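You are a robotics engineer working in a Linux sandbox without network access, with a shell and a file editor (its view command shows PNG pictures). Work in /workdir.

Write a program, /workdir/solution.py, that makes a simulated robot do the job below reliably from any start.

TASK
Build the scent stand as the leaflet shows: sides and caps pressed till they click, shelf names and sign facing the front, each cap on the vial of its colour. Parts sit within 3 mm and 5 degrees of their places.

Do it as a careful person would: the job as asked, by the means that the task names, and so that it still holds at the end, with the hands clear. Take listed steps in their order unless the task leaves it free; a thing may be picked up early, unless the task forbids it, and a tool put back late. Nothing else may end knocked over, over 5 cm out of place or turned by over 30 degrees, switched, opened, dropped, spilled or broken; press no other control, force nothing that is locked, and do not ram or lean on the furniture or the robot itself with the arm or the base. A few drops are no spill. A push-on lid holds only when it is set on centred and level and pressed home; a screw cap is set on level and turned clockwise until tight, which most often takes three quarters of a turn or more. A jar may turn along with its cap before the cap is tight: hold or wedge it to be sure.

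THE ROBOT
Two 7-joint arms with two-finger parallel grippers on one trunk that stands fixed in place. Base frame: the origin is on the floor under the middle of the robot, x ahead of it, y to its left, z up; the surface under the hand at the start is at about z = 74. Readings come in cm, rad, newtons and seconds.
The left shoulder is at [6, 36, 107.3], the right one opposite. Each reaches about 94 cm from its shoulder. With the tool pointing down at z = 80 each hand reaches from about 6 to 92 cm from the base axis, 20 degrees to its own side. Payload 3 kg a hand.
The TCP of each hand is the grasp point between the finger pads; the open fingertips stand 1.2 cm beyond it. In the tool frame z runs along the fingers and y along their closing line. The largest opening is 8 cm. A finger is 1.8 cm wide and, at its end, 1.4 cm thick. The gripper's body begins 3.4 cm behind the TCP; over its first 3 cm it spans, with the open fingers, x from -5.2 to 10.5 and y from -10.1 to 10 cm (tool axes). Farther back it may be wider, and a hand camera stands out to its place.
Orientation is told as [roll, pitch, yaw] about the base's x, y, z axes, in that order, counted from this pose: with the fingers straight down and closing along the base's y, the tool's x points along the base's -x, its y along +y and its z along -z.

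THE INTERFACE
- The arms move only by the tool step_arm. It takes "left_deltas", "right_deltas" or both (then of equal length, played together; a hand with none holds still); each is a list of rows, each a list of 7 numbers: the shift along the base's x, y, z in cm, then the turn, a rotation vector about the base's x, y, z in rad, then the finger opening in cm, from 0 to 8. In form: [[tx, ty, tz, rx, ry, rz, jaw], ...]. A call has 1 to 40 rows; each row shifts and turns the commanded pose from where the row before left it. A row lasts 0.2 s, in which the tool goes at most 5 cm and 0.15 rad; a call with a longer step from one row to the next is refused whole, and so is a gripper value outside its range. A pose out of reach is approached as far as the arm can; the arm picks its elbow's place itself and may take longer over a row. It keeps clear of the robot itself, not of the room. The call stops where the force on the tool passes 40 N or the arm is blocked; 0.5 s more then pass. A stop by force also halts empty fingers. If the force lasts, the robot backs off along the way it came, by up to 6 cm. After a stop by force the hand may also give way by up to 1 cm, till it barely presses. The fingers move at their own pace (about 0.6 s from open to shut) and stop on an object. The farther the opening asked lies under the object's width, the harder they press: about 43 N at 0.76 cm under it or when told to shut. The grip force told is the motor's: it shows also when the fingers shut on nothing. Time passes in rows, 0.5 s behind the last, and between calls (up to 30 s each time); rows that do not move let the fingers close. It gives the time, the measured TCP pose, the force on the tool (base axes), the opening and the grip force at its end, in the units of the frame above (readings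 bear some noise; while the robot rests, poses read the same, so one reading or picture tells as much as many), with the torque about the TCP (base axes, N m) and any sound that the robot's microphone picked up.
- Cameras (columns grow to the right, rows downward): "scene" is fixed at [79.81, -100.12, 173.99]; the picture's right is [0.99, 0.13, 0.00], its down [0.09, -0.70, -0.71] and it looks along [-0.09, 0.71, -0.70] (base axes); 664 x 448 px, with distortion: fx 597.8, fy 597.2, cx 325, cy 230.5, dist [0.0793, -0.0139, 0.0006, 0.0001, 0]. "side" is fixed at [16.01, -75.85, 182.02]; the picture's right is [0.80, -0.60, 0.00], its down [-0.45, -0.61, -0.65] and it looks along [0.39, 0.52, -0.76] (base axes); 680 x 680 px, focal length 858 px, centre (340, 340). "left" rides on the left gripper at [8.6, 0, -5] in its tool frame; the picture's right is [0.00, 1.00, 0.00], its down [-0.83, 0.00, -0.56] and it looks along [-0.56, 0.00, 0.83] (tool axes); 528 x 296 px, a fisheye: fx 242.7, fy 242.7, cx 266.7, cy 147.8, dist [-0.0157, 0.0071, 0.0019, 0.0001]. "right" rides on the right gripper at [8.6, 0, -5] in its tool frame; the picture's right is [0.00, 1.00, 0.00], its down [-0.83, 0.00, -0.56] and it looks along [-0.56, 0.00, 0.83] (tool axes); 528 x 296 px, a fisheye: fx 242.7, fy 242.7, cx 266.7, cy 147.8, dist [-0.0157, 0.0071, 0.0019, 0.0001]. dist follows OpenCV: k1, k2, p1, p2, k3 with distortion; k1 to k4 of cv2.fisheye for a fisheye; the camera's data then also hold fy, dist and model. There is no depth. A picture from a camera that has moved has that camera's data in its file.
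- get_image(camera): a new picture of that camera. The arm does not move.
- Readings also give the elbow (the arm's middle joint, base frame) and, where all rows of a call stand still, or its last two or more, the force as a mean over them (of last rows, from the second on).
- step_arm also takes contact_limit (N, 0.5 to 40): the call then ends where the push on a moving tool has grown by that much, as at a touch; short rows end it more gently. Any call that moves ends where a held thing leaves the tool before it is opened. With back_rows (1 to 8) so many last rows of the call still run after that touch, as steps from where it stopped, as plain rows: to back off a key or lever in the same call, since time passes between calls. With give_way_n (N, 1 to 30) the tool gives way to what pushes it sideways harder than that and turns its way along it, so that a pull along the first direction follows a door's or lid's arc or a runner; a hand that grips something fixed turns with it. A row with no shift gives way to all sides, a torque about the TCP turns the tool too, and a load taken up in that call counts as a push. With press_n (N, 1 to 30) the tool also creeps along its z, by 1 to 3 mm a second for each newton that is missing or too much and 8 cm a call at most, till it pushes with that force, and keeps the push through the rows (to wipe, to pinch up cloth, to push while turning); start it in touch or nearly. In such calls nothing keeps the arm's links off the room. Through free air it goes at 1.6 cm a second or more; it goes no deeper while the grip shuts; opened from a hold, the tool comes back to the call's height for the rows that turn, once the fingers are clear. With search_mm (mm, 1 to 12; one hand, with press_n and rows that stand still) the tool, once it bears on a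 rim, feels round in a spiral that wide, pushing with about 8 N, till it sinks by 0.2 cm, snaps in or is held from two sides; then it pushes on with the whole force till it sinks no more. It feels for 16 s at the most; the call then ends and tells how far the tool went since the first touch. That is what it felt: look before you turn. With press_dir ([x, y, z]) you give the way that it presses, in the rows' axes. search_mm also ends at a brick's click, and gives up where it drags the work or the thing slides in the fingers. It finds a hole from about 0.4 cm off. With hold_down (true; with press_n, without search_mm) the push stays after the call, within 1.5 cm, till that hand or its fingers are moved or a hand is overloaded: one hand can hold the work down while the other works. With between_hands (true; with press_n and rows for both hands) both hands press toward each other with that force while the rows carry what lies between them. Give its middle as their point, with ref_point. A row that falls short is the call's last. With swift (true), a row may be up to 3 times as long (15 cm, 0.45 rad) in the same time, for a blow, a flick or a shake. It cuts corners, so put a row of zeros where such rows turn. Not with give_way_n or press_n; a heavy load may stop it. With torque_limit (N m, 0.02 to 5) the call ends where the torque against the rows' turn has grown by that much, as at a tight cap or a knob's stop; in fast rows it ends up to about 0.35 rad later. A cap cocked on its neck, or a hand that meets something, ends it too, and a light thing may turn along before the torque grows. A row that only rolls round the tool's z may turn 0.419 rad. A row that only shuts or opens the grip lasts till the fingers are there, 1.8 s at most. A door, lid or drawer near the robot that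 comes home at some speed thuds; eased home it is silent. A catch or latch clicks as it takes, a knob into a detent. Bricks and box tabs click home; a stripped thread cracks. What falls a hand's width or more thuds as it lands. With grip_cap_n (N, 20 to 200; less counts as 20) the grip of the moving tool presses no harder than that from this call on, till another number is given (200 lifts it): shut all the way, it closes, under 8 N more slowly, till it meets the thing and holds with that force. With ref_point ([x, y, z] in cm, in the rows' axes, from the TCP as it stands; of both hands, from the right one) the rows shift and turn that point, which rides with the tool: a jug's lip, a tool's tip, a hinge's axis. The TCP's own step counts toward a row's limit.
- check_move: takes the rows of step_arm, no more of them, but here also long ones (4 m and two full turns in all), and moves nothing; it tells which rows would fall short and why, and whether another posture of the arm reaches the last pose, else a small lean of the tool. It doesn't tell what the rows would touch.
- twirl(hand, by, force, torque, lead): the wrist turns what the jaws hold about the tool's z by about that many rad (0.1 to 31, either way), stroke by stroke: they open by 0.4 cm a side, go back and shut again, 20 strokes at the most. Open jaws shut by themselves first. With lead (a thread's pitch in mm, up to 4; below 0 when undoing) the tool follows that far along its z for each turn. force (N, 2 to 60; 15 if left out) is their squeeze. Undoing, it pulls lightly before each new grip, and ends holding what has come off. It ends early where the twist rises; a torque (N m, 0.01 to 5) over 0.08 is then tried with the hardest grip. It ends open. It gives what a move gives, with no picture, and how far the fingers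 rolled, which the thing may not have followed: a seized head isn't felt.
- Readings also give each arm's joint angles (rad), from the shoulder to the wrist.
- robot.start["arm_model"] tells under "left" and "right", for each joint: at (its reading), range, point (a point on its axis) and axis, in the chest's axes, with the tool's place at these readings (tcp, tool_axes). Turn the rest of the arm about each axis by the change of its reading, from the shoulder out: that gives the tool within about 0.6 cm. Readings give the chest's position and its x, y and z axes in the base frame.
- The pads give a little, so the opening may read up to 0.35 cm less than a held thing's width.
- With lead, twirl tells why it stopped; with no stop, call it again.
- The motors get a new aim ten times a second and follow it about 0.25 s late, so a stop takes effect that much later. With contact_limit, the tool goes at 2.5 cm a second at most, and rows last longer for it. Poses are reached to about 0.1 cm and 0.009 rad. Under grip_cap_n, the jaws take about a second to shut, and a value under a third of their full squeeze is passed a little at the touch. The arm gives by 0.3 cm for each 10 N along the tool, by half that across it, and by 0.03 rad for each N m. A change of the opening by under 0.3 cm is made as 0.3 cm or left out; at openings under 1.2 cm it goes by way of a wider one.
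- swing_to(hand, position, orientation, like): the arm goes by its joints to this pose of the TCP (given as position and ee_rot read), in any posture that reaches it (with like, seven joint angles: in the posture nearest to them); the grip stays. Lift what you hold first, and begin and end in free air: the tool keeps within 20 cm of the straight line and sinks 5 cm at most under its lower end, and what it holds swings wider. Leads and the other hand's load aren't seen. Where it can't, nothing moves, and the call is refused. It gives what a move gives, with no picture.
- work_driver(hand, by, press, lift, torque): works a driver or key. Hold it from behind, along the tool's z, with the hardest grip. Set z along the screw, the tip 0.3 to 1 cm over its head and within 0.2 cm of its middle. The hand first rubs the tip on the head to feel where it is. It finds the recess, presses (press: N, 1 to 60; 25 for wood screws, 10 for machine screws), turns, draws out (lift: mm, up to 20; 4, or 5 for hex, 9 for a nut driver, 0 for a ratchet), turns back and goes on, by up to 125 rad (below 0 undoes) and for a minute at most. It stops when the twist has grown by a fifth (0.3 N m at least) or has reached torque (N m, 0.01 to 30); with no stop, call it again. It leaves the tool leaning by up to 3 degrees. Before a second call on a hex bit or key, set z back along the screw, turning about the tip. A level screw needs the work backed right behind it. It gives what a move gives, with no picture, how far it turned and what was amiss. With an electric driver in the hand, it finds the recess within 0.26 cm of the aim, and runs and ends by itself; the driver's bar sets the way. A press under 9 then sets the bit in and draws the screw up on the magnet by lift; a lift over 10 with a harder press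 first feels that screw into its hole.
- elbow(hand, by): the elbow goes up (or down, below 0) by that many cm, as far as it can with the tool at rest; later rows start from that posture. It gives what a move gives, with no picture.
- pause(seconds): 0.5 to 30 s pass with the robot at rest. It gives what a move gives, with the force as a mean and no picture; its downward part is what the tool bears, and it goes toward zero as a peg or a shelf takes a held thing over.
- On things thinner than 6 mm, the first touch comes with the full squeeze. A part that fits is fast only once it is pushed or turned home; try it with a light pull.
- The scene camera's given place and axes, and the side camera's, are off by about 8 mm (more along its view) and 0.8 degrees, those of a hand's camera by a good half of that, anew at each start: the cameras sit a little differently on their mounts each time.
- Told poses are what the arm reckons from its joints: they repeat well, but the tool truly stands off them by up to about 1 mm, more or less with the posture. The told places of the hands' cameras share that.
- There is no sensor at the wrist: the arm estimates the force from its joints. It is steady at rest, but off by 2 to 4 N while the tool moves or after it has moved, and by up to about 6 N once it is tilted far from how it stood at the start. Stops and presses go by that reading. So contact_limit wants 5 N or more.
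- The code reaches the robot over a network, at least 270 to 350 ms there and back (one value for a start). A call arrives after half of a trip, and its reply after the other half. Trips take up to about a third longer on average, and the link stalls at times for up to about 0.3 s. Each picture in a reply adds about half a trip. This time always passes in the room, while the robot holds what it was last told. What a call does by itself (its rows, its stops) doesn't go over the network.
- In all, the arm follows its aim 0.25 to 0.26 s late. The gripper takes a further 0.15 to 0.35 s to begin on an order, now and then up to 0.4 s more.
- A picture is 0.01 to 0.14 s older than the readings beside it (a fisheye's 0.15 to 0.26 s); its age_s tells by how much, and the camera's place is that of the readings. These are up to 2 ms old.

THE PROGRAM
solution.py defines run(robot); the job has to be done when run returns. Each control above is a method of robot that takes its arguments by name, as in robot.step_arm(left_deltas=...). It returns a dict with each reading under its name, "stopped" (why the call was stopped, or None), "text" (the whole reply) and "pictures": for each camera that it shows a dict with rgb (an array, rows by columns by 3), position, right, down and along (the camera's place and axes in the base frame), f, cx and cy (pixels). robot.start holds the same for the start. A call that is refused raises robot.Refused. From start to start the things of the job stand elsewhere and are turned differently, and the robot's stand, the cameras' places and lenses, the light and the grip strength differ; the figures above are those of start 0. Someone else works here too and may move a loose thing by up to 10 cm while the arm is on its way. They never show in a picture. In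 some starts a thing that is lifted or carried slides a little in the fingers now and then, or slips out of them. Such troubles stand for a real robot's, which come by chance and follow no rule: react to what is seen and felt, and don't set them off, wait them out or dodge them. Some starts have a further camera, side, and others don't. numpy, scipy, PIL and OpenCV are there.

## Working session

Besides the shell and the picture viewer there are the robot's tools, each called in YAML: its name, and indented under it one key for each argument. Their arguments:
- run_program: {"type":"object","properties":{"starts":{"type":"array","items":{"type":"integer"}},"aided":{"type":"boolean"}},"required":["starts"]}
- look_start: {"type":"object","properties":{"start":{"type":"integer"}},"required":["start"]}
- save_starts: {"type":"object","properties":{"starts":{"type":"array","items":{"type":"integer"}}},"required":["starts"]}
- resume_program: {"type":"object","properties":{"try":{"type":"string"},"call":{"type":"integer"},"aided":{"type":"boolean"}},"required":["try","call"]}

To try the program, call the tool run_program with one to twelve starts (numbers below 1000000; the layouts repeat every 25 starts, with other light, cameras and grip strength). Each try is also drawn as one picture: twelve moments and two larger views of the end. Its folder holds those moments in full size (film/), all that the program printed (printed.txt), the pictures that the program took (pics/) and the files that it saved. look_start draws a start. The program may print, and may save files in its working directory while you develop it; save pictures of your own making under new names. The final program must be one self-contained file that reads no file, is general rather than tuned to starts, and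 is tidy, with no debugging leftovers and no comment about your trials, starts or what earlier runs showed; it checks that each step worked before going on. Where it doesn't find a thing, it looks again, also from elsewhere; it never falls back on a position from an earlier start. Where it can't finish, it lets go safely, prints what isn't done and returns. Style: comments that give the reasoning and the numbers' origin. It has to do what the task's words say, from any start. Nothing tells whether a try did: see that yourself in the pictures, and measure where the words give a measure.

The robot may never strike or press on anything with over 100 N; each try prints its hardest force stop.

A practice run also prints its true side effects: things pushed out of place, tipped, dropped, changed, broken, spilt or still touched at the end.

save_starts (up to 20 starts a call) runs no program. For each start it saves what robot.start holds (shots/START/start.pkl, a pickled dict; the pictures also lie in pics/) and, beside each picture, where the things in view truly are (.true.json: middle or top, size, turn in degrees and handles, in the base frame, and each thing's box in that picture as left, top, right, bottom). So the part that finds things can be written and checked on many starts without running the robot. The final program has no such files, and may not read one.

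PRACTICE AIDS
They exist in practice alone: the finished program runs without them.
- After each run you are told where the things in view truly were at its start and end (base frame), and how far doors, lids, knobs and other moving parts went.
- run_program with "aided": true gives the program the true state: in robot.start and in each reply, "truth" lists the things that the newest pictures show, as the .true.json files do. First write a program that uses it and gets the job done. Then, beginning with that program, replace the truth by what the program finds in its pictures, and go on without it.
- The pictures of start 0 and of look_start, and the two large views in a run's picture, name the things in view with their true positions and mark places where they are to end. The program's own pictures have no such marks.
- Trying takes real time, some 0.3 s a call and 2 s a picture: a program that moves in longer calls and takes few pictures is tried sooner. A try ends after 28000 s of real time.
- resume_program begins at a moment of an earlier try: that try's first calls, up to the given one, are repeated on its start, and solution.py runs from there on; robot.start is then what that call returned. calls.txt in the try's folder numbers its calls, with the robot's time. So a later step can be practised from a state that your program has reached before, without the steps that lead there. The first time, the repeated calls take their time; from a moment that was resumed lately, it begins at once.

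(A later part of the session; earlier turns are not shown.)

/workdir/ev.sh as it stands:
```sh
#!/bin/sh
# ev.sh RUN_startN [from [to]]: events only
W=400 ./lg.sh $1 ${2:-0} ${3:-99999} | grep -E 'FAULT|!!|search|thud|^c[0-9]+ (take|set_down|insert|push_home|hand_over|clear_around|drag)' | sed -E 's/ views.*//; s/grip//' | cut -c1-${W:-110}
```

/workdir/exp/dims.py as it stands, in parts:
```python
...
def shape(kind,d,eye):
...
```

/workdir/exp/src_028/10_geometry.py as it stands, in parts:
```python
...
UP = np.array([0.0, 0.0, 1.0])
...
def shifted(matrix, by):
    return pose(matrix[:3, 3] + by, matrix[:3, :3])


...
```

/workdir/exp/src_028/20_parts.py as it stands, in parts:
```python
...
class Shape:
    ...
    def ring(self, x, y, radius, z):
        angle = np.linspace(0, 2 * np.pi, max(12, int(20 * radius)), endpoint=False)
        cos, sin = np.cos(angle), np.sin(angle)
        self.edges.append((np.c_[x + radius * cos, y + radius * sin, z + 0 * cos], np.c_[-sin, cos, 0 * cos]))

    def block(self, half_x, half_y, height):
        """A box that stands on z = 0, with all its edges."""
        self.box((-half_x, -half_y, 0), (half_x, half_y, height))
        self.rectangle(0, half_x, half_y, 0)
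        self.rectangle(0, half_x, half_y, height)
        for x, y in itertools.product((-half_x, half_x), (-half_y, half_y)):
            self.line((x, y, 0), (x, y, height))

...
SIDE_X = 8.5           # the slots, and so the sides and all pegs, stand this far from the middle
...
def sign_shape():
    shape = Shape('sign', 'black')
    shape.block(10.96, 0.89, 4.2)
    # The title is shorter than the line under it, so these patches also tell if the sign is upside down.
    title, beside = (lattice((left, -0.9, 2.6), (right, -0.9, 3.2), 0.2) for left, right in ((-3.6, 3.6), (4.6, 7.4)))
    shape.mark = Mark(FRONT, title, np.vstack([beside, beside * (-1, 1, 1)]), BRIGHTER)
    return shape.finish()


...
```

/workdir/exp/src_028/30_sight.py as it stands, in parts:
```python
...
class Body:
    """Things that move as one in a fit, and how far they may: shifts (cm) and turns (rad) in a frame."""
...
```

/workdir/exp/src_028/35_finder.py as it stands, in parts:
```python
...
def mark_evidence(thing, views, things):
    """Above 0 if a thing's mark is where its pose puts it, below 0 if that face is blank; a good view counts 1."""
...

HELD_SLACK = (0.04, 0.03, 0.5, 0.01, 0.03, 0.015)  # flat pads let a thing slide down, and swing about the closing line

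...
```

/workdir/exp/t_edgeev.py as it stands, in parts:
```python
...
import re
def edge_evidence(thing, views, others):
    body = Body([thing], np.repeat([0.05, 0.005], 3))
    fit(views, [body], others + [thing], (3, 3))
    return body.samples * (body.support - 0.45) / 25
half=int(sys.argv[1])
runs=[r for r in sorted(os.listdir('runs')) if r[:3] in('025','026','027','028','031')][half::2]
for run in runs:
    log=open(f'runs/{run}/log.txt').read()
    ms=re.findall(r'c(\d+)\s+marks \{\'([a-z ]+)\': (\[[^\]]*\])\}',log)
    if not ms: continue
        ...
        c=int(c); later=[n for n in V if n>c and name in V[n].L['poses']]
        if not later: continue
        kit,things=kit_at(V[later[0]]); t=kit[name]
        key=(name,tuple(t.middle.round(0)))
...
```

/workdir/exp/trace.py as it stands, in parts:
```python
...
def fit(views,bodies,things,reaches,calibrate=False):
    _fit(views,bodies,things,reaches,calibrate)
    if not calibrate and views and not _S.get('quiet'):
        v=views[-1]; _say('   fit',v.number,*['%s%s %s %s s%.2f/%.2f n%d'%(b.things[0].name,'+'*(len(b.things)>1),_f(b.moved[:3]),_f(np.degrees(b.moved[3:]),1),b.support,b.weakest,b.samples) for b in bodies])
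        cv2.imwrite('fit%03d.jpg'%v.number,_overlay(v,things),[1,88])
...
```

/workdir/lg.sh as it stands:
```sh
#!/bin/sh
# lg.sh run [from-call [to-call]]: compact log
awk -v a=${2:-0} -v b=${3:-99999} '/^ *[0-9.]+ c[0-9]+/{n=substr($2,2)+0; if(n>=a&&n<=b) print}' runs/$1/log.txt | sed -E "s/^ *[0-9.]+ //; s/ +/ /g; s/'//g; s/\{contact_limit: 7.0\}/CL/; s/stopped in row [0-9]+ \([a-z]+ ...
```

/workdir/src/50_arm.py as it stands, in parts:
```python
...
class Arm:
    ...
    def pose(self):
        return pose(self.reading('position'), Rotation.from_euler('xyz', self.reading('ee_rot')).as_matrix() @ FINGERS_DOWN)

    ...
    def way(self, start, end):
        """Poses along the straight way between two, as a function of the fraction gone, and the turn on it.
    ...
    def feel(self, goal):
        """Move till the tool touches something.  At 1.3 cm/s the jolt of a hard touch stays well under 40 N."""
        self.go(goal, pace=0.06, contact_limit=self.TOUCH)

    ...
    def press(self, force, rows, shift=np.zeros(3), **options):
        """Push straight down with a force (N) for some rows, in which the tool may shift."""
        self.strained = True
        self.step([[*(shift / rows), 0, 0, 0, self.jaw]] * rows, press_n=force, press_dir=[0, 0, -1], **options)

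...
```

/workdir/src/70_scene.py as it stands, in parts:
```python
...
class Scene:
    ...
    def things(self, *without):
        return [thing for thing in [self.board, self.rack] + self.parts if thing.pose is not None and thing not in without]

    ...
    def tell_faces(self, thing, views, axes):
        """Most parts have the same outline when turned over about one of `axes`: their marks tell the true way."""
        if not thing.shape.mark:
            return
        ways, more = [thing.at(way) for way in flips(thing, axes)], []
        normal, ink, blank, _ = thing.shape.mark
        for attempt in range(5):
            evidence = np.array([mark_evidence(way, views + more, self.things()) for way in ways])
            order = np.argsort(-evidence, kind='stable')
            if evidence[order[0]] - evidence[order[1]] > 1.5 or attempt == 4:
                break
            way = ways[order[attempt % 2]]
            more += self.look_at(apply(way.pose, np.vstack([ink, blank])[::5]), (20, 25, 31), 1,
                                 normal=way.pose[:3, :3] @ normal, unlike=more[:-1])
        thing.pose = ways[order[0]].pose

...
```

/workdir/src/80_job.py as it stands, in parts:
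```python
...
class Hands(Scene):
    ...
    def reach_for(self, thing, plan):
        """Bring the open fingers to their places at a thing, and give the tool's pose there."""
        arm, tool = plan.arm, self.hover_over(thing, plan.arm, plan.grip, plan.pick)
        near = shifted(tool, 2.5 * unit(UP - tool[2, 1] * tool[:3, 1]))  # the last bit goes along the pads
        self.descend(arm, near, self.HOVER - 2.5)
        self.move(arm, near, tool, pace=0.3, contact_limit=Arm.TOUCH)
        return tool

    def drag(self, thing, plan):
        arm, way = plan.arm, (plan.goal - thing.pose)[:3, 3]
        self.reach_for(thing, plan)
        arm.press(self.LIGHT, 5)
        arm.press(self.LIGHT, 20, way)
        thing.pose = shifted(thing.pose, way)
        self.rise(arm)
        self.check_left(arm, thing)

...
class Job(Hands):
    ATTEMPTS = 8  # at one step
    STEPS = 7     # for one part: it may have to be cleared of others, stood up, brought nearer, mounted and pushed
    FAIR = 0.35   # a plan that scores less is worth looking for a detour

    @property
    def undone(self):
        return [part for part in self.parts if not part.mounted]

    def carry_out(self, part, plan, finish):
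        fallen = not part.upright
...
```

View /workdir/v/c1.png

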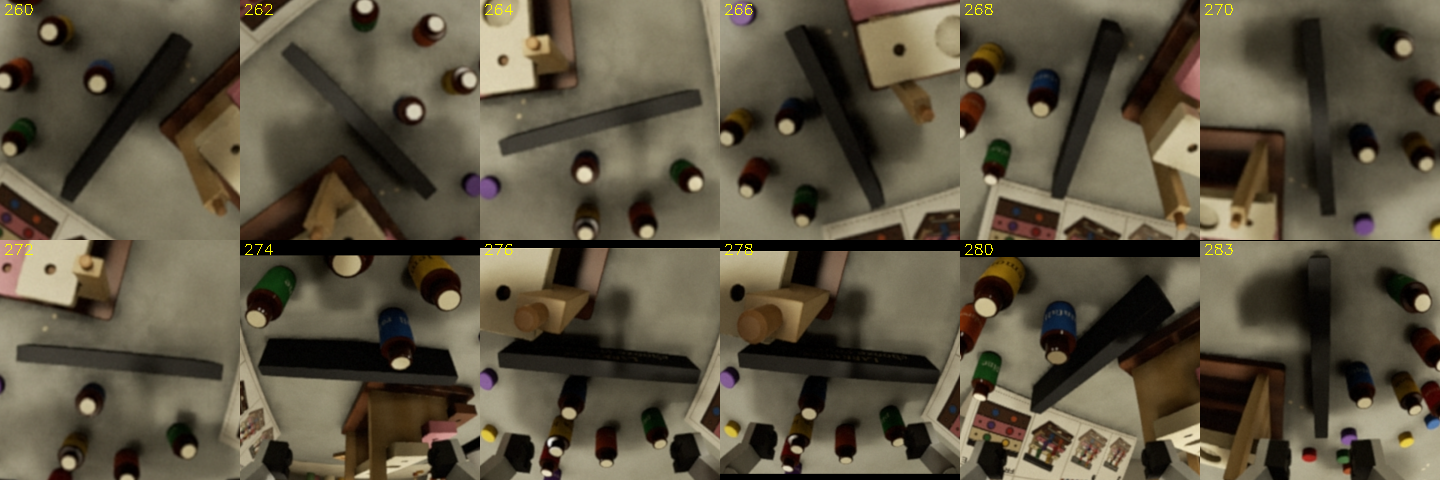

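```bash
cd /workdir && python - <<'E'
from exp.sub import *
sub('20_parts.py','''    shape.block(10.96, 0.89, 4.2)
''','''    shape.block(10.96, 0.89, 4.2)
    for x in (-SIDE_X, SIDE_X):
        shape.ring(x, 0, 0.43, 0)
''')
sub('35_finder.py','''HELD_SLACK = ''','''def edge_evidence(thing, views, others):
    """Grows with each edge of a thing that is met, and falls with each that is missed: a shelf's pockets in one
    view count 1 either way."""
    body = Body([thing], np.repeat([0.05, 0.005], 3))
    fit(views, [body], others + [thing], (3, 3))
    return body.samples * (body.support - 0.45) / 25


HELD_SLACK = ''')
sub('70_scene.py','''        """Most parts have the same outline when turned over about one of `axes`: their marks tell the true way."""
''','''        """Most parts have the same outline when turned over about one of `axes`: marks and holes tell the true way."""
''')
sub('70_scene.py','''        normal, ink, blank, _ = thing.shape.mark
        for attempt in range(5):
            evidence = np.array([mark_evidence(way, views + more, self.things()) for way in ways])
''','''        normal, ink, blank, _ = thing.shape.mark
        # In doubt, a part is taken to be the right way up.
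        odds = [edge_evidence(way, views, self.things(thing)) + 0.5 * way.pose[2, 2] if 'x' in axes else 0 for way in ways]
        for attempt in range(5):
            evidence = np.add(odds, [mark_evidence(way, views + more, self.things()) for way in ways])
''')
E
python - <<'E'
a=open('/workdir/exp/t_edgeev.py').read()
a=a.replace("        if not later: continue\n","        if not later or name!='sign': continue\n")
open('/workdir/exp/t_edgeev2.py','w').write(a)
E
./par.sh t_edgeev2 | cut -c1-130
```

```text
026 63 724 sign up1.0 marks [ 1.7 -1.3 -1.7 -1.5] edges [ 0.  -2.7 -2.6 -0.1]
027 4 197 sign up-1.0 marks [ 0.  -0.7  0.  -0.6] edges [0.  1.5 1.5 0. ]
028 76 162 sign up1.0 marks [ 2.5  0.  -2.4  0. ] edges [ 0.  -2.9 -2.9  0. ]
028 78 121 sign up1.0 marks [ 1.5 -0.5 -1.3 -0.6] edges [ 0.  -3.2 -3.2 -0. ]
028 81 241 sign up-0.0 marks [ 10.8   0.  -10.7   0. ] edges [ 0.  -0.4 -0.4 -0.2]
031 102 129 sign up-0.0 marks [  9.    0.  -11.3   0. ] edges [0.  1.2 1.2 0. ]
031 102 161 sign up0.1 marks [10.2  0.  -9.9  0. ] edges [ 0.  -0.5 -0.5 -0. ]
031 102 430 sign up0.0 marks [ 11.4   0.  -11.3   0. ] edges [ 0.   0.3  0.3 -0. ]
031 102 470 sign up1.0 marks [ 1.3 -0.5 -1.1 -0.6] edges [ 0.  -2.8 -2.8  0. ]
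031 84 237 sign up0.0 marks [ 0.  -7.1  0.  -3.4] edges [ 0.   0.1  0.1 -0. ]
031 84 293 sign up1.0 marks [ 2.5 -0.5 -2.4 -0.5] edges [ 0.  -2.9 -2.9 -0.1]
031 88 126 sign up1.0 marks [ 1.2 -1.2 -1.  -1.3] edges [ 0.  -3.2 -3.2  0. ]
031 90 110 sign up1.0 marks [ 1.2 -0.3 -2.5 -0.4] edges [ 0.  -3.1 -3.1  0. ]
028 83 122 sign up-0.0 marks [  0.  -10.6   0.   -9.3] edges [ 0.  -0.6 -0.6 -0.1]
028 83 155 sign up-0.0 marks [ 0.  -6.3  0.  -7.9] edges [0.  0.2 0.2 0.1]
031 85 237 sign up1.0 marks [ 1.2  0.  -1.2 -2.5] edges [ 0.  -3.3 -3.3 -0. ]
031 85 280 sign up-1.0 marks [-1.4 -3.1 -1.8 -2.8] edges [0. 3. 3. 0.]
031 85 322 sign up-1.0 marks [ 1.1 -0.7 -1.3 -0.5] edges [ 0.   1.5  1.5 -0. ]
031 85 366 sign up1.0 marks [ 2.  -0.6 -1.7 -0.7] edges [ 0.  -3.4 -3.4  0. ]
031 89 363 sign up1.0 marks [ 1.7 -0.2 -0.7 -0.2] edges [ 0. -3. -3.  0.]
031 91 87 sign up1.0 marks [ 1.7 -1.6 -1.7 -1.7] edges [ 0. -3. -3.  0.]
```

```bash
cd /workdir && python - <<'E'
from exp.sub import *
sub('20_parts.py','''    for x in (-SIDE_X, SIDE_X):
        shape.ring(x, 0, 0.43, 0)
    # The title''','''    # The title''')
sub('70_scene.py','marks and holes tell the true way','marks and pockets tell the true way')
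E
./ev.sh 031_start91 | cut -c1-150 | sed -n '/c379/,/c500/p' | head -40;  W=200 ./lg.sh 031_start84 540 546 | head; grep -n "F .*stopped\|passes\|40 N" runs/031_start84/log.txt | head -3 | cut -c1-200
```

```text
c379 search red vial .56 [74.0 -26.0 77.0] up[0 0 1.0]
c379 clear_around orange vial
c379 take yellow vial right 1.00 h109 l-10 > h30 l-10 [.1 0 3.6][40 0 74]
c387 set_down right 1.00 h109 l-10 > h30 l-10 [.1 0 3.6][40 0 74]
c394 clear_around orange vial
c394 take green vial right 1.00 h121 l5 > h-150 l5 [0 0 3.6][38 15 74]
c401 set_down right 1.00 h121 l5 > h-150 l5 [0 0 3.6][38 15 74]
c409 clear_around orange vial
c409 take orange vial right .80 h124 l5 > h169 l20 [.1 -.2 3.0][38 -17 75]
c411 !! take the orange vial is not where it was
c422 search orange vial .75 [72.1 -22.7 75.5] up[0 -1.0 0]
c428 search orange vial .77 [72.2 -22.6 75.5] up[0 -1.0 0]
c428 clear_around orange vial
c428 take orange vial right .80 h-56 l10 > h-11 l-20 [-.2 -.1 3.0][38 -17 75]
c435 set_down right .80 h-56 l10 > h-11 l-20 [-.2 -.1 3.0][38 -17 75]
c451 search orange vial .77 [36.9 -19.9 75.5] up[0 -1.0 0]
c458 search orange vial .79 [36.9 -19.9 75.5] up[0 -1.0 0]
c458 clear_around orange vial
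c458 take orange vial left 1.00 h-101 l-15 > h34 l-15 [-.2 0 3.1][48 23 75]
c467 set_down left 1.00 h-101 l-15 > h34 l-15 [-.2 0 3.1][48 23 75]
c474 !! set_down the orange vial did not stay where it was left
c486 search orange vial .77 [50.3 24.2 75.5] up[0 -1.0 0]
c493 search orange vial .80 [50.3 24.2 75.5] up[0 -1.0 0]
c493 take orange vial left .80 h33 l-50 > h135 l40 [-.3 0 3.9][35 -15 74]
c501 set_down left .80 h33 l-50 > h135 l40 [-.3 0 3.9][35 -15 74]
c519 search orange vial .82 [34.9 -15.1 76.9] up[0 0 1.0]
c526 search orange vial .81 [34.9 -15.0 76.9] up[0 .0 1.0]
c526 take orange vial left 1.00 h-45 l-5 > h5 l-5 [0 .0 3.6][55 5 78]
c534 insert left 1.00 h-45 l-5 > h5 l-5 [0 .0 3.6][55 5 78]
c543 take blue vial right 1.00 h55 l-5 > h20 l-5 [0 .0 3.6][56 -3 78]
c551 insert right 1.00 h55 l-5 > h20 l-5 [0 .0 3.6][56 -3 78]
c560 take red vial right 1.00 h-62 l-0 > h-10 l0 [0 .0 3.6][60 5 81]
c567 insert right 1.00 h-62 l-0 > h-10 l0 [0 .0 3.6][60 5 81]
c576 take purple vial right 1.00 h168 l5 > h-10 l5 [0 0 3.6][61 -3 81]
c584 insert right 1.00 h168 l5 > h-10 l5 [0 0 3.6][61 -3 81]
c585 FAULT purple vial .12 [70.2 -31.5 84.6]
c589 !! insert the purple vial slipped out of the fingers
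c600 search purple vial .72 [68.6 -25.6 75.5] up[0 -1.0 0]
c606 search purple vial .71 [68.6 -25.6 75.5] up[0 -1.0 0]
c606 take purple vial right 1.00 h108 l25 > h86 l49 [-.2 0 1.1][49 -3 114]
c541 fit 541 board+ [.04 0 -.02] [.1 0 -.1] s.83/.81 n744
c541 fit 541 blue cap [.07 .04 -.03] [.4 -.7 0] s.86/.78 n28
c541 take red cap left 1.00 h26 l5 > h-18 l5 grip[-.1 0 1.5][61 2 86]
c544 fit 544 red cap [.15 -.09 .01] [0 0 0] s.37/.37 n30
c544 !! take the red cap is not where it was
c544 recover
c546 r relax [57.97 -67.99 111.97] F [1.0 1.7 -.5] open 3.98 
14: 170.6 c49      r {'contact_limit': 7.0} [37.79 -0.00 76.33] F [-0.3 1.9 -1.4] open 5.36 stopped in row 14 (right hand): F changed by as much as was asked
54: 301.0 c100      l {'contact_limit': 7.0} [60.55 -10.62 83.27] F [-0.5 -0.7 -0.7] open 0.0 stopped in row 13 (left hand): F changed by as much as was asked
160: 699.4 c242      r {'press_n': 8} [61.00 -17.44 77.17] F [1.4 2.5 2.6] open 0.17 stopped in row 3 (right hand): F passed its limit at 40 N (the readings are from after the stop)
```

```bash
cd /workdir && python - <<'E'
from exp.sub import *
sub('80_job.py','''        self.reach_for(thing, plan)
        arm.press(self.LIGHT, 5)
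''','''        arm.feel(shifted(self.reach_for(thing, plan), -0.8 * UP))
        arm.press(self.LIGHT, 5)
''')
sub('80_job.py','STEPS = 7     #','STEPS = 12    #')
E
echo "{'random':{'side':.4,'shelf':.5,'sign':.6,'vial':.3,'cap':.25},'seed':3}" > faults.txt; ./build.sh; cp -r src exp/src_032
```

```text
2441 solution.py
UNDEFINED {'default_rng', 'permutation', 'choice', 'uniform', 'gumbel'}
long lines [465, 1054, 1274, 1495, 1563]
```

run_program:
  starts: [115,127,92,93,94,95,96,97]

```text
start 115: the program ran to its end; ended at 1758 s after 507 calls; force stops 0; side effects: none; picture: runs/032_start115/film.png
truly, at the start (base frame, cm): stand board middle [68.3, -2.8, 74.9], turned -88.0 degrees; brown shelf middle [60.3, 21.7, 74.9], turned -5.0 degrees; orange vial middle [79.2, -30.1, 76.9], turned -31.0 degrees; blue vial middle [68.3, -25.5, 76.9], turned -6.0 degrees; pink shelf middle [83.0, -7.3, 74.9], turned 91.0 degrees; red vial middle [67.0, -38.7, 76.9], turned -3.0 degrees; purple vial middle [82.1, -37.3, 76.9], turned 35.0 degrees; cream shelf middle [68.2, 13.3, 74.9], turned 4.0 degrees; yellow vial middle [68.6, -33.5, 76.9], turned 0.0 degrees; green vial middle [82.2, -23.5, 76.9], turned -125.0 degrees; name board middle [67.4, -17.4, 76.1], turned 177.0 degrees; stepped side middle [56.1, 36.8, 82.5], turned -99.0 degrees; stepped side middle [55.1, 30.9, 82.5], turned -99.0 degrees; orange cap middle [47.6, -22.2, 74.9], turned -76.0 degrees; blue cap middle [72.6, -38.8, 74.9], turned -88.0 degrees; red cap middle [73.2, -22.3, 74.9], turned 107.0 degrees
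truly, at the end (base frame, cm): stand board middle [68.3, -2.8, 74.9], turned -88.0 degrees; brown shelf middle [62.1, -2.9, 78.5], turned -88.0 degrees; orange vial middle [79.2, -30.1, 76.9], turned -31.0 degrees; blue vial middle [68.3, -25.5, 76.9], turned -6.0 degrees; pink shelf middle [67.4, -2.8, 81.5], turned -88.0 degrees; red vial middle [67.0, -38.7, 76.9], turned -3.0 degrees; purple vial middle [82.1, -37.3, 76.9], turned 35.0 degrees; cream shelf middle [68.5, 11.9, 76.4], turned 0.0 degrees; yellow vial middle [68.6, -33.5, 76.9], turned 0.0 degrees; green vial middle [82.2, -23.5, 76.9], turned -125.0 degrees; name board middle [37.6, -2.4, 76.1], turned 90.0 degrees; stepped side middle [68.6, -11.3, 82.7], turned -88.0 degrees; stepped side middle [68.0, 5.7, 82.7], turned -88.0 degrees; orange cap middle [47.6, -22.2, 74.9], turned -76.0 degrees; blue cap middle [72.6, -38.8, 74.9], turned -88.0 degrees; red cap middle [73.2, -22.3, 74.9], turned 107.0 degrees
Not finished: no hand can get at the cream shelf.  Not in place: cream shelf, sign, orange vial, blue vial, red vial, purple vial, yellow vial, green vial, orange cap, blue cap, red cap, purple cap, yellow cap, green cap.

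start 127: the program ran to its end; ended at 2170 s after 786 calls; force stops 0; side effects: none; picture: runs/032_start127/film.png
truly, at the start (base frame, cm): stand board middle [67.2, -3.0, 74.9], turned 161.0 degrees; brown shelf middle [71.6, 21.8, 74.9], turned -7.0 degrees; orange vial middle [86.9, -23.3, 76.9], turned -15.0 degrees; blue vial middle [72.1, -22.8, 76.9], turned 1.0 degrees; pink shelf middle [86.5, -5.1, 74.9], turned -90.0 degrees; red vial middle [80.8, -29.9, 76.9], turned 17.0 degrees; purple vial middle [91.9, -34.4, 76.9], turned 2.0 degrees; cream shelf middle [72.0, 13.3, 74.9], turned 0.0 degrees; yellow vial middle [74.5, -32.6, 76.9], turned -12.0 degrees; green vial middle [81.9, -24.7, 76.9], turned 3.0 degrees; name board middle [73.2, -18.8, 76.1], turned -180.0 degrees; stepped side middle [62.5, 36.8, 82.5], turned -104.0 degrees; stepped side middle [61.1, 31.0, 82.5], turned -104.0 degrees; orange cap middle [52.7, -32.0, 74.9], turned -154.0 degrees; blue cap middle [72.5, -41.7, 74.9], turned 102.0 degrees; red cap middle [66.8, -25.7, 74.9], turned -79.0 degrees
truly, at the end (base frame, cm): stand board middle [67.2, -3.0, 74.9], turned 161.0 degrees; brown shelf middle [69.3, 2.8, 78.5], turned 161.0 degrees; orange vial middle [73.1, 1.6, 81.3], turned 138.0 degrees; blue vial middle [65.5, 4.2, 81.3], turned 133.0 degrees; pink shelf middle [67.6, -2.2, 81.5], turned 161.0 degrees; red vial middle [71.4, -3.5, 84.3], turned -173.0 degrees; purple vial middle [63.8, -0.8, 84.3], turned -123.0 degrees; cream shelf middle [65.9, -7.1, 84.5], turned 161.0 degrees; yellow vial middle [69.7, -8.4, 87.3], turned 157.0 degrees; green vial middle [62.1, -5.9, 87.3], turned 175.0 degrees; name board middle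 [64.7, -10.4, 91.4], turned 161.0 degrees; stepped side middle [59.2, -0.2, 82.7], turned 161.0 degrees; stepped side middle [75.3, -5.7, 82.7], turned 161.0 degrees; orange cap middle [73.1, 1.6, 83.8], turned 140.0 degrees; blue cap middle [65.5, 4.2, 83.8], turned 161.0 degrees; red cap middle [71.4, -3.5, 86.8], turned 48.0 degrees

start 92: the program ran to its end; ended at 3632 s after 1233 calls; force stops 0; side effects: none; picture: runs/032_start92/film.png
truly, at the start (base frame, cm): stand board middle [66.8, 2.4, 74.9], turned -90.0 degrees; brown shelf middle [69.1, 26.0, 74.9], turned 3.0 degrees; orange vial middle [82.1, -21.0, 76.9], turned 18.0 degrees; blue vial middle [69.8, -20.0, 76.9], turned -26.0 degrees; pink shelf middle [81.3, 2.0, 74.9], turned -90.0 degrees; red vial middle [68.0, -30.5, 76.9], turned 19.0 degrees; purple vial middle [75.9, -24.6, 76.9], turned 33.0 degrees; cream shelf middle [65.7, 17.8, 74.9], turned -2.0 degrees; yellow vial middle [69.6, -25.3, 76.9], turned -9.0 degrees; green vial middle [76.2, -18.7, 76.9], turned -13.0 degrees; name board middle [67.0, -13.0, 76.1], turned -180.0 degrees; stepped side middle [76.6, 42.2, 82.5], turned -124.0 degrees; stepped side middle [73.3, 37.2, 82.5], turned -124.0 degrees; orange cap middle [54.2, -23.9, 74.9], turned 174.0 degrees; blue cap middle [70.4, -35.9, 74.9], turned -83.0 degrees; red cap middle [51.0, -6.6, 74.9], turned -69.0 degrees
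truly, at the end (base frame, cm): stand board middle [66.7, 2.4, 74.9], turned -89.0 degrees; brown shelf middle [60.7, 2.3, 78.5], turned -89.0 degrees; orange vial middle [60.7, 6.3, 81.3], turned -99.0 degrees; blue vial middle [60.8, -1.8, 81.3], turned 2.0 degrees; pink shelf middle [65.9, 2.4, 81.5], turned -89.0 degrees; red vial middle [65.9, 6.4, 84.3], turned 82.0 degrees; purple vial middle [65.9, -1.6, 84.3], turned -25.0 degrees; cream shelf middle [71.1, 2.4, 84.5], turned -89.0 degrees; yellow vial middle [71.2, 6.4, 87.3], turned -147.0 degrees; green vial middle [71.3, -1.6, 87.3], turned -51.0 degrees; name board middle [74.6, 2.4, 91.4], turned -89.0 degrees; stepped side middle [66.9, -6.1, 82.7], turned -89.0 degrees; stepped side middle [66.6, 10.9, 82.7], turned -89.0 degrees; orange cap middle [60.7, 6.3, 83.8], turned 148.0 degrees; blue cap middle [60.8, -1.8, 83.8], turned -140.0 degrees; red cap middle [65.9, 6.4, 86.8], turned -79.0 degrees

start 93: the program ran to its end; ended at 2652 s after 873 calls; force stops 0; side effects: none; picture: runs/032_start93/film.png
truly, at the start (base frame, cm): stand board middle [61.3, -7.9, 74.9], turned -91.0 degrees; brown shelf middle [67.8, 14.9, 74.9], turned -1.0 degrees; orange vial middle [74.2, -35.5, 76.9], turned 3.0 degrees; blue vial middle [64.9, -30.5, 76.9], turned -1.0 degrees; pink shelf middle [75.8, -11.5, 74.9], turned -87.0 degrees; red vial middle [76.3, -29.9, 76.9], turned -2.0 degrees; purple vial middle [69.5, -40.5, 76.9], turned -16.0 degrees; cream shelf middle [62.0, 8.3, 74.9], turned 0.0 degrees; yellow vial middle [60.6, -39.9, 76.9], turned 4.0 degrees; green vial middle [70.3, -27.7, 76.9], turned 23.0 degrees; name board middle [54.1, -23.5, 76.1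], turned 178.0 degrees; stepped side middle [63.1, 30.4, 82.5], turned -102.0 degrees; stepped side middle [61.9, 24.5, 82.5], turned -102.0 degrees; orange cap middle [46.9, -38.5, 74.9], turned -76.0 degrees; blue cap middle [45.1, -31.7, 74.9], turned 32.0 degrees; red cap middle [56.1, -28.1, 74.9], turned -99.0 degrees
truly, at the end (base frame, cm): stand board middle [61.3, -7.9, 74.9], turned -91.0 degrees; brown shelf middle [55.3, -7.8, 78.5], turned -91.0 degrees; orange vial middle [55.3, -3.7, 81.3], turned -96.0 degrees; blue vial middle [55.3, -11.8, 81.3], turned -29.0 degrees; pink shelf middle [60.5, -7.9, 81.5], turned -91.0 degrees; red vial middle [60.6, -3.9, 84.3], turned -91.0 degrees; purple vial middle [60.4, -11.8, 84.3], turned 43.0 degrees; cream shelf middle [65.7, -7.9, 84.5], turned -90.0 degrees; yellow vial middle [65.8, -3.9, 87.3], turned -120.0 degrees; green vial middle [65.7, -11.9, 87.3], turned -42.0 degrees; name board middle [69.1, -8.0, 91.4], turned -90.0 degrees; stepped side middle [61.2, -16.4, 82.7], turned -90.0 degrees; stepped side middle [61.4, 0.6, 82.7], turned -91.0 degrees; orange cap middle [55.3, -3.7, 83.8], turned 65.0 degrees; blue cap middle [55.3, -11.8, 83.8], turned -148.0 degrees; red cap middle [60.6, -3.9, 86.8], turned -148.0 degrees

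start 94: the program ran to its end; ended at 2007 s after 718 calls; force stops 0; side effects: none; picture: runs/032_start94/film.png
truly, at the start (base frame, cm): stand board middle [66.6, -3.9, 74.9], turned -89.0 degrees; brown shelf middle [67.2, 21.8, 74.9], turned -1.0 degrees; orange vial middle [87.8, -22.2, 76.9], turned -7.0 degrees; blue vial middle [68.5, -24.0, 76.9], turned 0.0 degrees; pink shelf middle [82.9, -4.8, 74.9], turned -84.0 degrees; red vial middle [81.7, -30.7, 76.9], turned -77.0 degrees; purple vial middle [76.0, -40.6, 76.9], turned -14.0 degrees; cream shelf middle [63.1, 14.6, 74.9], turned -1.0 degrees; yellow vial middle [76.0, -31.3, 76.9], turned 131.0 degrees; green vial middle [75.9, -25.6, 76.9], turned -30.0 degrees; name board middle [70.9, -18.7, 76.1], turned -179.0 degrees; stepped side middle [75.3, 35.1, 82.5], turned -96.0 degrees; stepped side middle [74.6, 29.1, 82.5], turned -96.0 degrees; orange cap middle [51.3, -20.5, 74.9], turned -77.0 degrees; blue cap middle [69.7, -39.4, 74.9], turned -62.0 degrees; red cap middle [63.7, -23.9, 74.9], turned -128.0 degrees
truly, at the end (base frame, cm): stand board middle [66.5, -3.8, 74.9], turned -89.0 degrees; brown shelf middle [60.5, -4.0, 78.5], turned -89.0 degrees; orange vial middle [60.4, 0.0, 81.3], turned -80.0 degrees; blue vial middle [60.6, -8.0, 81.3], turned -81.0 degrees; pink shelf middle [65.7, -3.8, 81.5], turned -89.0 degrees; red vial middle [65.7, 0.3, 84.3], turned -101.0 degrees; purple vial middle [65.8, -7.8, 84.3], turned 51.0 degrees; cream shelf middle [70.9, -3.8, 84.5], turned -89.0 degrees; yellow vial middle [70.9, 0.2, 87.3], turned 36.0 degrees; green vial middle [71.0, -7.8, 87.3], turned -135.0 degrees; name board middle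 [74.3, -3.7, 91.4], turned -89.0 degrees; stepped side middle [66.6, -12.3, 82.7], turned -89.0 degrees; stepped side middle [66.4, 4.7, 82.7], turned -89.0 degrees; orange cap middle [60.4, 0.0, 83.8], turned 6.0 degrees; blue cap middle [60.6, -8.0, 83.8], turned -16.0 degrees; red cap middle [65.7, 0.3, 86.8], turned 71.0 degrees

start 95: the program ran to its end; ended at 1313 s after 525 calls; force stops 0; side effects: none; picture: runs/032_start95/film.png
truly, at the start (base frame, cm): stand board middle [57.2, 4.0, 74.9], turned -4.0 degrees; brown shelf middle [68.6, 27.5, 74.9], turned 0.0 degrees; orange vial middle [81.4, -25.5, 76.9], turned 31.0 degrees; blue vial middle [73.2, -19.9, 76.9], turned 18.0 degrees; pink shelf middle [86.0, 0.8, 74.9], turned -87.0 degrees; red vial middle [75.2, -31.0, 76.9], turned -18.0 degrees; purple vial middle [88.0, -29.9, 76.9], turned 3.0 degrees; cream shelf middle [77.7, 18.8, 74.9], turned 1.0 degrees; yellow vial middle [86.9, -19.0, 76.9], turned 8.0 degrees; green vial middle [79.1, -15.9, 76.9], turned -16.0 degrees; name board middle [69.6, -9.6, 76.1], turned -177.0 degrees; stepped side middle [66.6, 42.7, 82.5], turned -102.0 degrees; stepped side middle [65.4, 36.8, 82.5], turned -102.0 degrees; orange cap middle [53.2, -16.2, 74.9], turned -106.0 degrees; blue cap middle [68.4, -35.5, 74.9], turned -63.0 degrees; red cap middle [67.7, -18.3, 74.9], turned -92.0 degrees
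truly, at the end (base frame, cm): stand board middle [57.2, 4.1, 74.9], turned -4.0 degrees; brown shelf middle [56.9, -2.1, 78.5], turned -4.0 degrees; orange vial middle [52.8, -1.9, 81.3], turned -60.0 degrees; blue vial middle [60.9, -2.3, 81.3], turned 151.0 degrees; pink shelf middle [57.2, 3.1, 81.5], turned -4.0 degrees; red vial middle [53.2, 3.4, 84.3], turned 124.0 degrees; purple vial middle [61.2, 2.7, 84.3], turned 94.0 degrees; cream shelf middle [57.5, 8.4, 84.5], turned -3.0 degrees; yellow vial middle [53.6, 8.6, 87.3], turned 78.0 degrees; green vial middle [61.6, 8.2, 87.3], turned 121.0 degrees; name board middle [57.6, 11.8, 91.4], turned -3.0 degrees; stepped side middle [65.7, 3.5, 82.7], turned -4.0 degrees; stepped side middle [48.7, 4.6, 82.7], turned -3.0 degrees; orange cap middle [52.8, -1.9, 83.8], turned 147.0 degrees; blue cap middle [60.9, -2.3, 83.8], turned 88.0 degrees; red cap middle [53.2, 3.4, 86.8], turned 174.0 degrees

start 96: the program ran to its end; ended at 1806 s after 677 calls; force stops 0; side effects: none; picture: runs/032_start96/film.png
truly, at the start (base frame, cm): stand board middle [56.9, 6.8, 74.9], turned -8.0 degrees; brown shelf middle [75.7, 30.9, 74.9], turned -6.0 degrees; orange vial middle [81.0, -21.0, 76.9], turned -2.0 degrees; blue vial middle [80.8, -14.4, 76.9], turned 62.0 degrees; pink shelf middle [77.4, 4.3, 74.9], turned -103.0 degrees; red vial middle [69.0, -14.9, 76.9], turned -11.0 degrees; purple vial middle [69.6, -27.4, 76.9], turned -3.0 degrees; cream shelf middle [67.4, 22.4, 74.9], turned -4.0 degrees; yellow vial middle [74.4, -22.9, 76.9], turned 12.0 degrees; green vial middle [74.2, -14.2, 76.9], turned -9.0 degrees; name board middle [58.4, -6.7, 76.1], turned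 -179.0 degrees; stepped side middle [52.4, 46.7, 82.5], turned -62.0 degrees; stepped side middle [55.2, 41.4, 82.5], turned -62.0 degrees; orange cap middle [45.3, -13.5, 74.9], turned -89.0 degrees; blue cap middle [64.5, -28.0, 74.9], turned -106.0 degrees; red cap middle [63.8, -12.9, 74.9], turned -104.0 degrees
truly, at the end (base frame, cm): stand board middle [56.9, 6.8, 74.9], turned -8.0 degrees; brown shelf middle [56.2, 0.8, 78.5], turned -8.0 degrees; orange vial middle [52.2, 1.3, 81.3], turned 94.0 degrees; blue vial middle [60.2, 0.2, 81.3], turned -3.0 degrees; pink shelf middle [56.9, 6.0, 81.5], turned -8.0 degrees; red vial middle [53.0, 6.6, 84.3], turned 101.0 degrees; purple vial middle [60.9, 5.5, 84.3], turned -18.0 degrees; cream shelf middle [57.6, 11.0, 84.5], turned -8.0 degrees; yellow vial middle [53.7, 11.6, 87.3], turned 12.0 degrees; green vial middle [61.6, 10.5, 87.3], turned -25.0 degrees; name board middle [58.0, 14.5, 91.4], turned -8.0 degrees; stepped side middle [65.4, 5.7, 82.7], turned -8.0 degrees; stepped side middle [48.5, 7.9, 82.7], turned -8.0 degrees; orange cap middle [52.2, 1.3, 83.8], turned 34.0 degrees; blue cap middle [60.2, 0.2, 83.8], turned -167.0 degrees; red cap middle [53.0, 6.6, 86.8], turned -153.0 degrees

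start 97: the program ran to its end; ended at 2822 s after 989 calls; force stops 0; side effects: none; picture: runs/032_start97/film.png
truly, at the start (base frame, cm): stand board middle [60.5, -8.6, 74.9], turned -92.0 degrees; brown shelf middle [55.8, 17.4, 74.9], turned 1.0 degrees; orange vial middle [74.3, -34.3, 76.9], turned -15.0 degrees; blue vial middle [66.7, -28.5, 76.9], turned -8.0 degrees; pink shelf middle [75.6, -8.9, 74.9], turned -96.0 degrees; red vial middle [62.8, -45.3, 76.9], turned -94.0 degrees; purple vial middle [75.1, -44.8, 76.9], turned -31.0 degrees; cream shelf middle [64.9, 9.0, 74.9], turned 0.0 degrees; yellow vial middle [67.2, -39.2, 76.9], turned -14.0 degrees; green vial middle [74.0, -28.0, 76.9], turned -107.0 degrees; name board middle [67.2, -22.6, 76.1], turned -180.0 degrees; stepped side middle [72.0, 32.0, 82.5], turned -92.0 degrees; stepped side middle [71.8, 26.0, 82.5], turned -92.0 degrees; orange cap middle [40.3, -28.3, 74.9], turned -78.0 degrees; blue cap middle [51.1, -34.7, 74.9], turned -110.0 degrees; red cap middle [43.3, -15.6, 74.9], turned -121.0 degrees
truly, at the end (base frame, cm): stand board middle [60.5, -8.6, 74.9], turned -92.0 degrees; brown shelf middle [54.5, -8.4, 78.5], turned -92.0 degrees; orange vial middle [54.7, -4.4, 81.3], turned -105.0 degrees; blue vial middle [54.4, -12.4, 81.3], turned -61.0 degrees; pink shelf middle [59.7, -8.5, 81.5], turned -92.0 degrees; red vial middle [59.9, -4.5, 84.3], turned 101.0 degrees; purple vial middle [59.6, -12.6, 84.3], turned 100.0 degrees; cream shelf middle [64.9, -8.8, 84.5], turned -92.0 degrees; yellow vial middle [65.1, -4.8, 87.3], turned 132.0 degrees; green vial middle [64.8, -12.8, 87.3], turned -40.0 degrees; name board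 middle [68.4, -8.7, 91.4], turned -92.0 degrees; stepped side middle [60.3, -17.1, 82.7], turned -92.0 degrees; stepped side middle [60.8, -0.1, 82.7], turned -92.0 degrees; orange cap middle [54.7, -4.4, 83.8], turned 64.0 degrees; blue cap middle [54.4, -12.4, 83.8], turned 36.0 degrees; red cap middle [59.9, -4.5, 86.8], turned 62.0 degrees
```

```bash
cd /workdir; ./ev.sh 032_start115 | cut -c1-150 | sed -n '/cream/,$p' | head -14; for s in 127 92 93 94 95 96 97; do echo "== $s: $(grep -c FAULT runs/032_start$s/log.txt) faults"; grep -E '!!' runs/032_start$s/log.txt | grep -v "slipped out" | cut -c1-150; grep -E "drag |clear_around" runs/032_start$s/log.txt | grep -v '!!' | awk '{printf "%s %s %s %s; ", $2,$3,$4,$5}'; echo; done
```

```text
c358 take cream shelf left .80 h-86 l-0 > h0 l-0 [-8.1 0 2.2][48 2 74]
c367 set_down left .80 h-86 l-0 > h0 l-0 [-8.1 0 2.2][48 2 74]
c368 FAULT cream shelf .22 [68.6 11.6 85.7]
c369 l [60.47 11.41 86.83] F [-.3 -.2 .4] open 6.82 heard: thud
c372 !! set_down the cream shelf slipped out of the fingers
c383 search cream shelf .34 [68.7 11.9 76.4] up[0 -1.0 0]
c391 search cream shelf .43 [68.7 11.9 76.4] up[0 1.0 0]
c391 clear_around cream shelf
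c391 !! clear_around no hand can get at the cream shelf
c402 search cream shelf .37 [68.7 11.9 76.4] up[0 -1.0 0]
c409 search cream shelf .49 [68.7 11.9 76.4] up[0 -1.0 0]
c409 clear_around cream shelf
c409 !! clear_around no hand can get at the cream shelf
c420 search cream shelf .37 [68.7 11.9 76.4] up[0 -1.0 0]
== 127: 5 faults
 310.3 c94 !! take the pink shelf has slid in the fingers
 701.7 c221 !! drag the orange vial did not stay where it was left
1030.5 c341 !! take the brown shelf is not where it was
c36 drag pink shelf; c210 drag orange vial; 
== 92: 8 faults
c389 clear_around orange vial; c405 clear_around orange vial; c523 clear_around blue vial; c650 clear_around red vial; c682 clear_around red vial; 
== 93: 5 faults
 151.0 c41 !! take the right arm stopped in row 6 (right hand): the force on the tool changed by as much as was asked; the commanded pose now lies on 
1500.8 c460 !! take the orange vial has slid in the fingers
c603 clear_around red vial; c603 drag red vial; 
== 94: 5 faults
 195.5 c63 !! take the sign has slid in the fingers

== 95: 4 faults

== 96: 4 faults
 759.9 c278 !! take the fingers missed the blue vial
1469.3 c533 !! review the right arm fell short

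== 97: 7 faults
 143.4 c41 !! take the right arm stopped in row 6 (right hand): the force on the tool changed by as much as was asked; the commanded pose now lies on 
 364.8 c108 !! set_down the sign did not stay where it was left
2385.2 c850 !! take the green cap is not where it was
c445 clear_around purple vial; c559 clear_around yellow vial; 
```

```bash
cd /workdir && ls && cat build.sh && wc -l src/*.py && cat faults.txt; ls resume.txt script.py 2>&1
```

```text
__pycache__
build.sh
ev.sh
exp
faults.txt
lg.sh
mont.py
par.sh
pics
resume.txt
runs
shots
solution.py
src
start0
sumry.sh
truth.py
up.py
v
#!/bin/sh
cd /workdir; if [ "$1" = final ]; then cat src/*.py > solution.py; else cat src/*.py exp/trace.py > solution.py; fi; python -m py_compile solution.py && wc -l solution.py; python exp/lint.py
   111 src/10_geometry.py
   297 src/20_parts.py
   121 src/25_gripper.py
   278 src/30_sight.py
   298 src/35_finder.py
   237 src/50_arm.py
   313 src/60_planner.py
   251 src/70_scene.py
   401 src/80_job.py
  2307 total
{'random':{'side':.4,'shelf':.5,'sign':.6,'vial':.3,'cap':.25},'seed':3}
ls: cannot access 'script.py': No such file or directory
resume.txt
```

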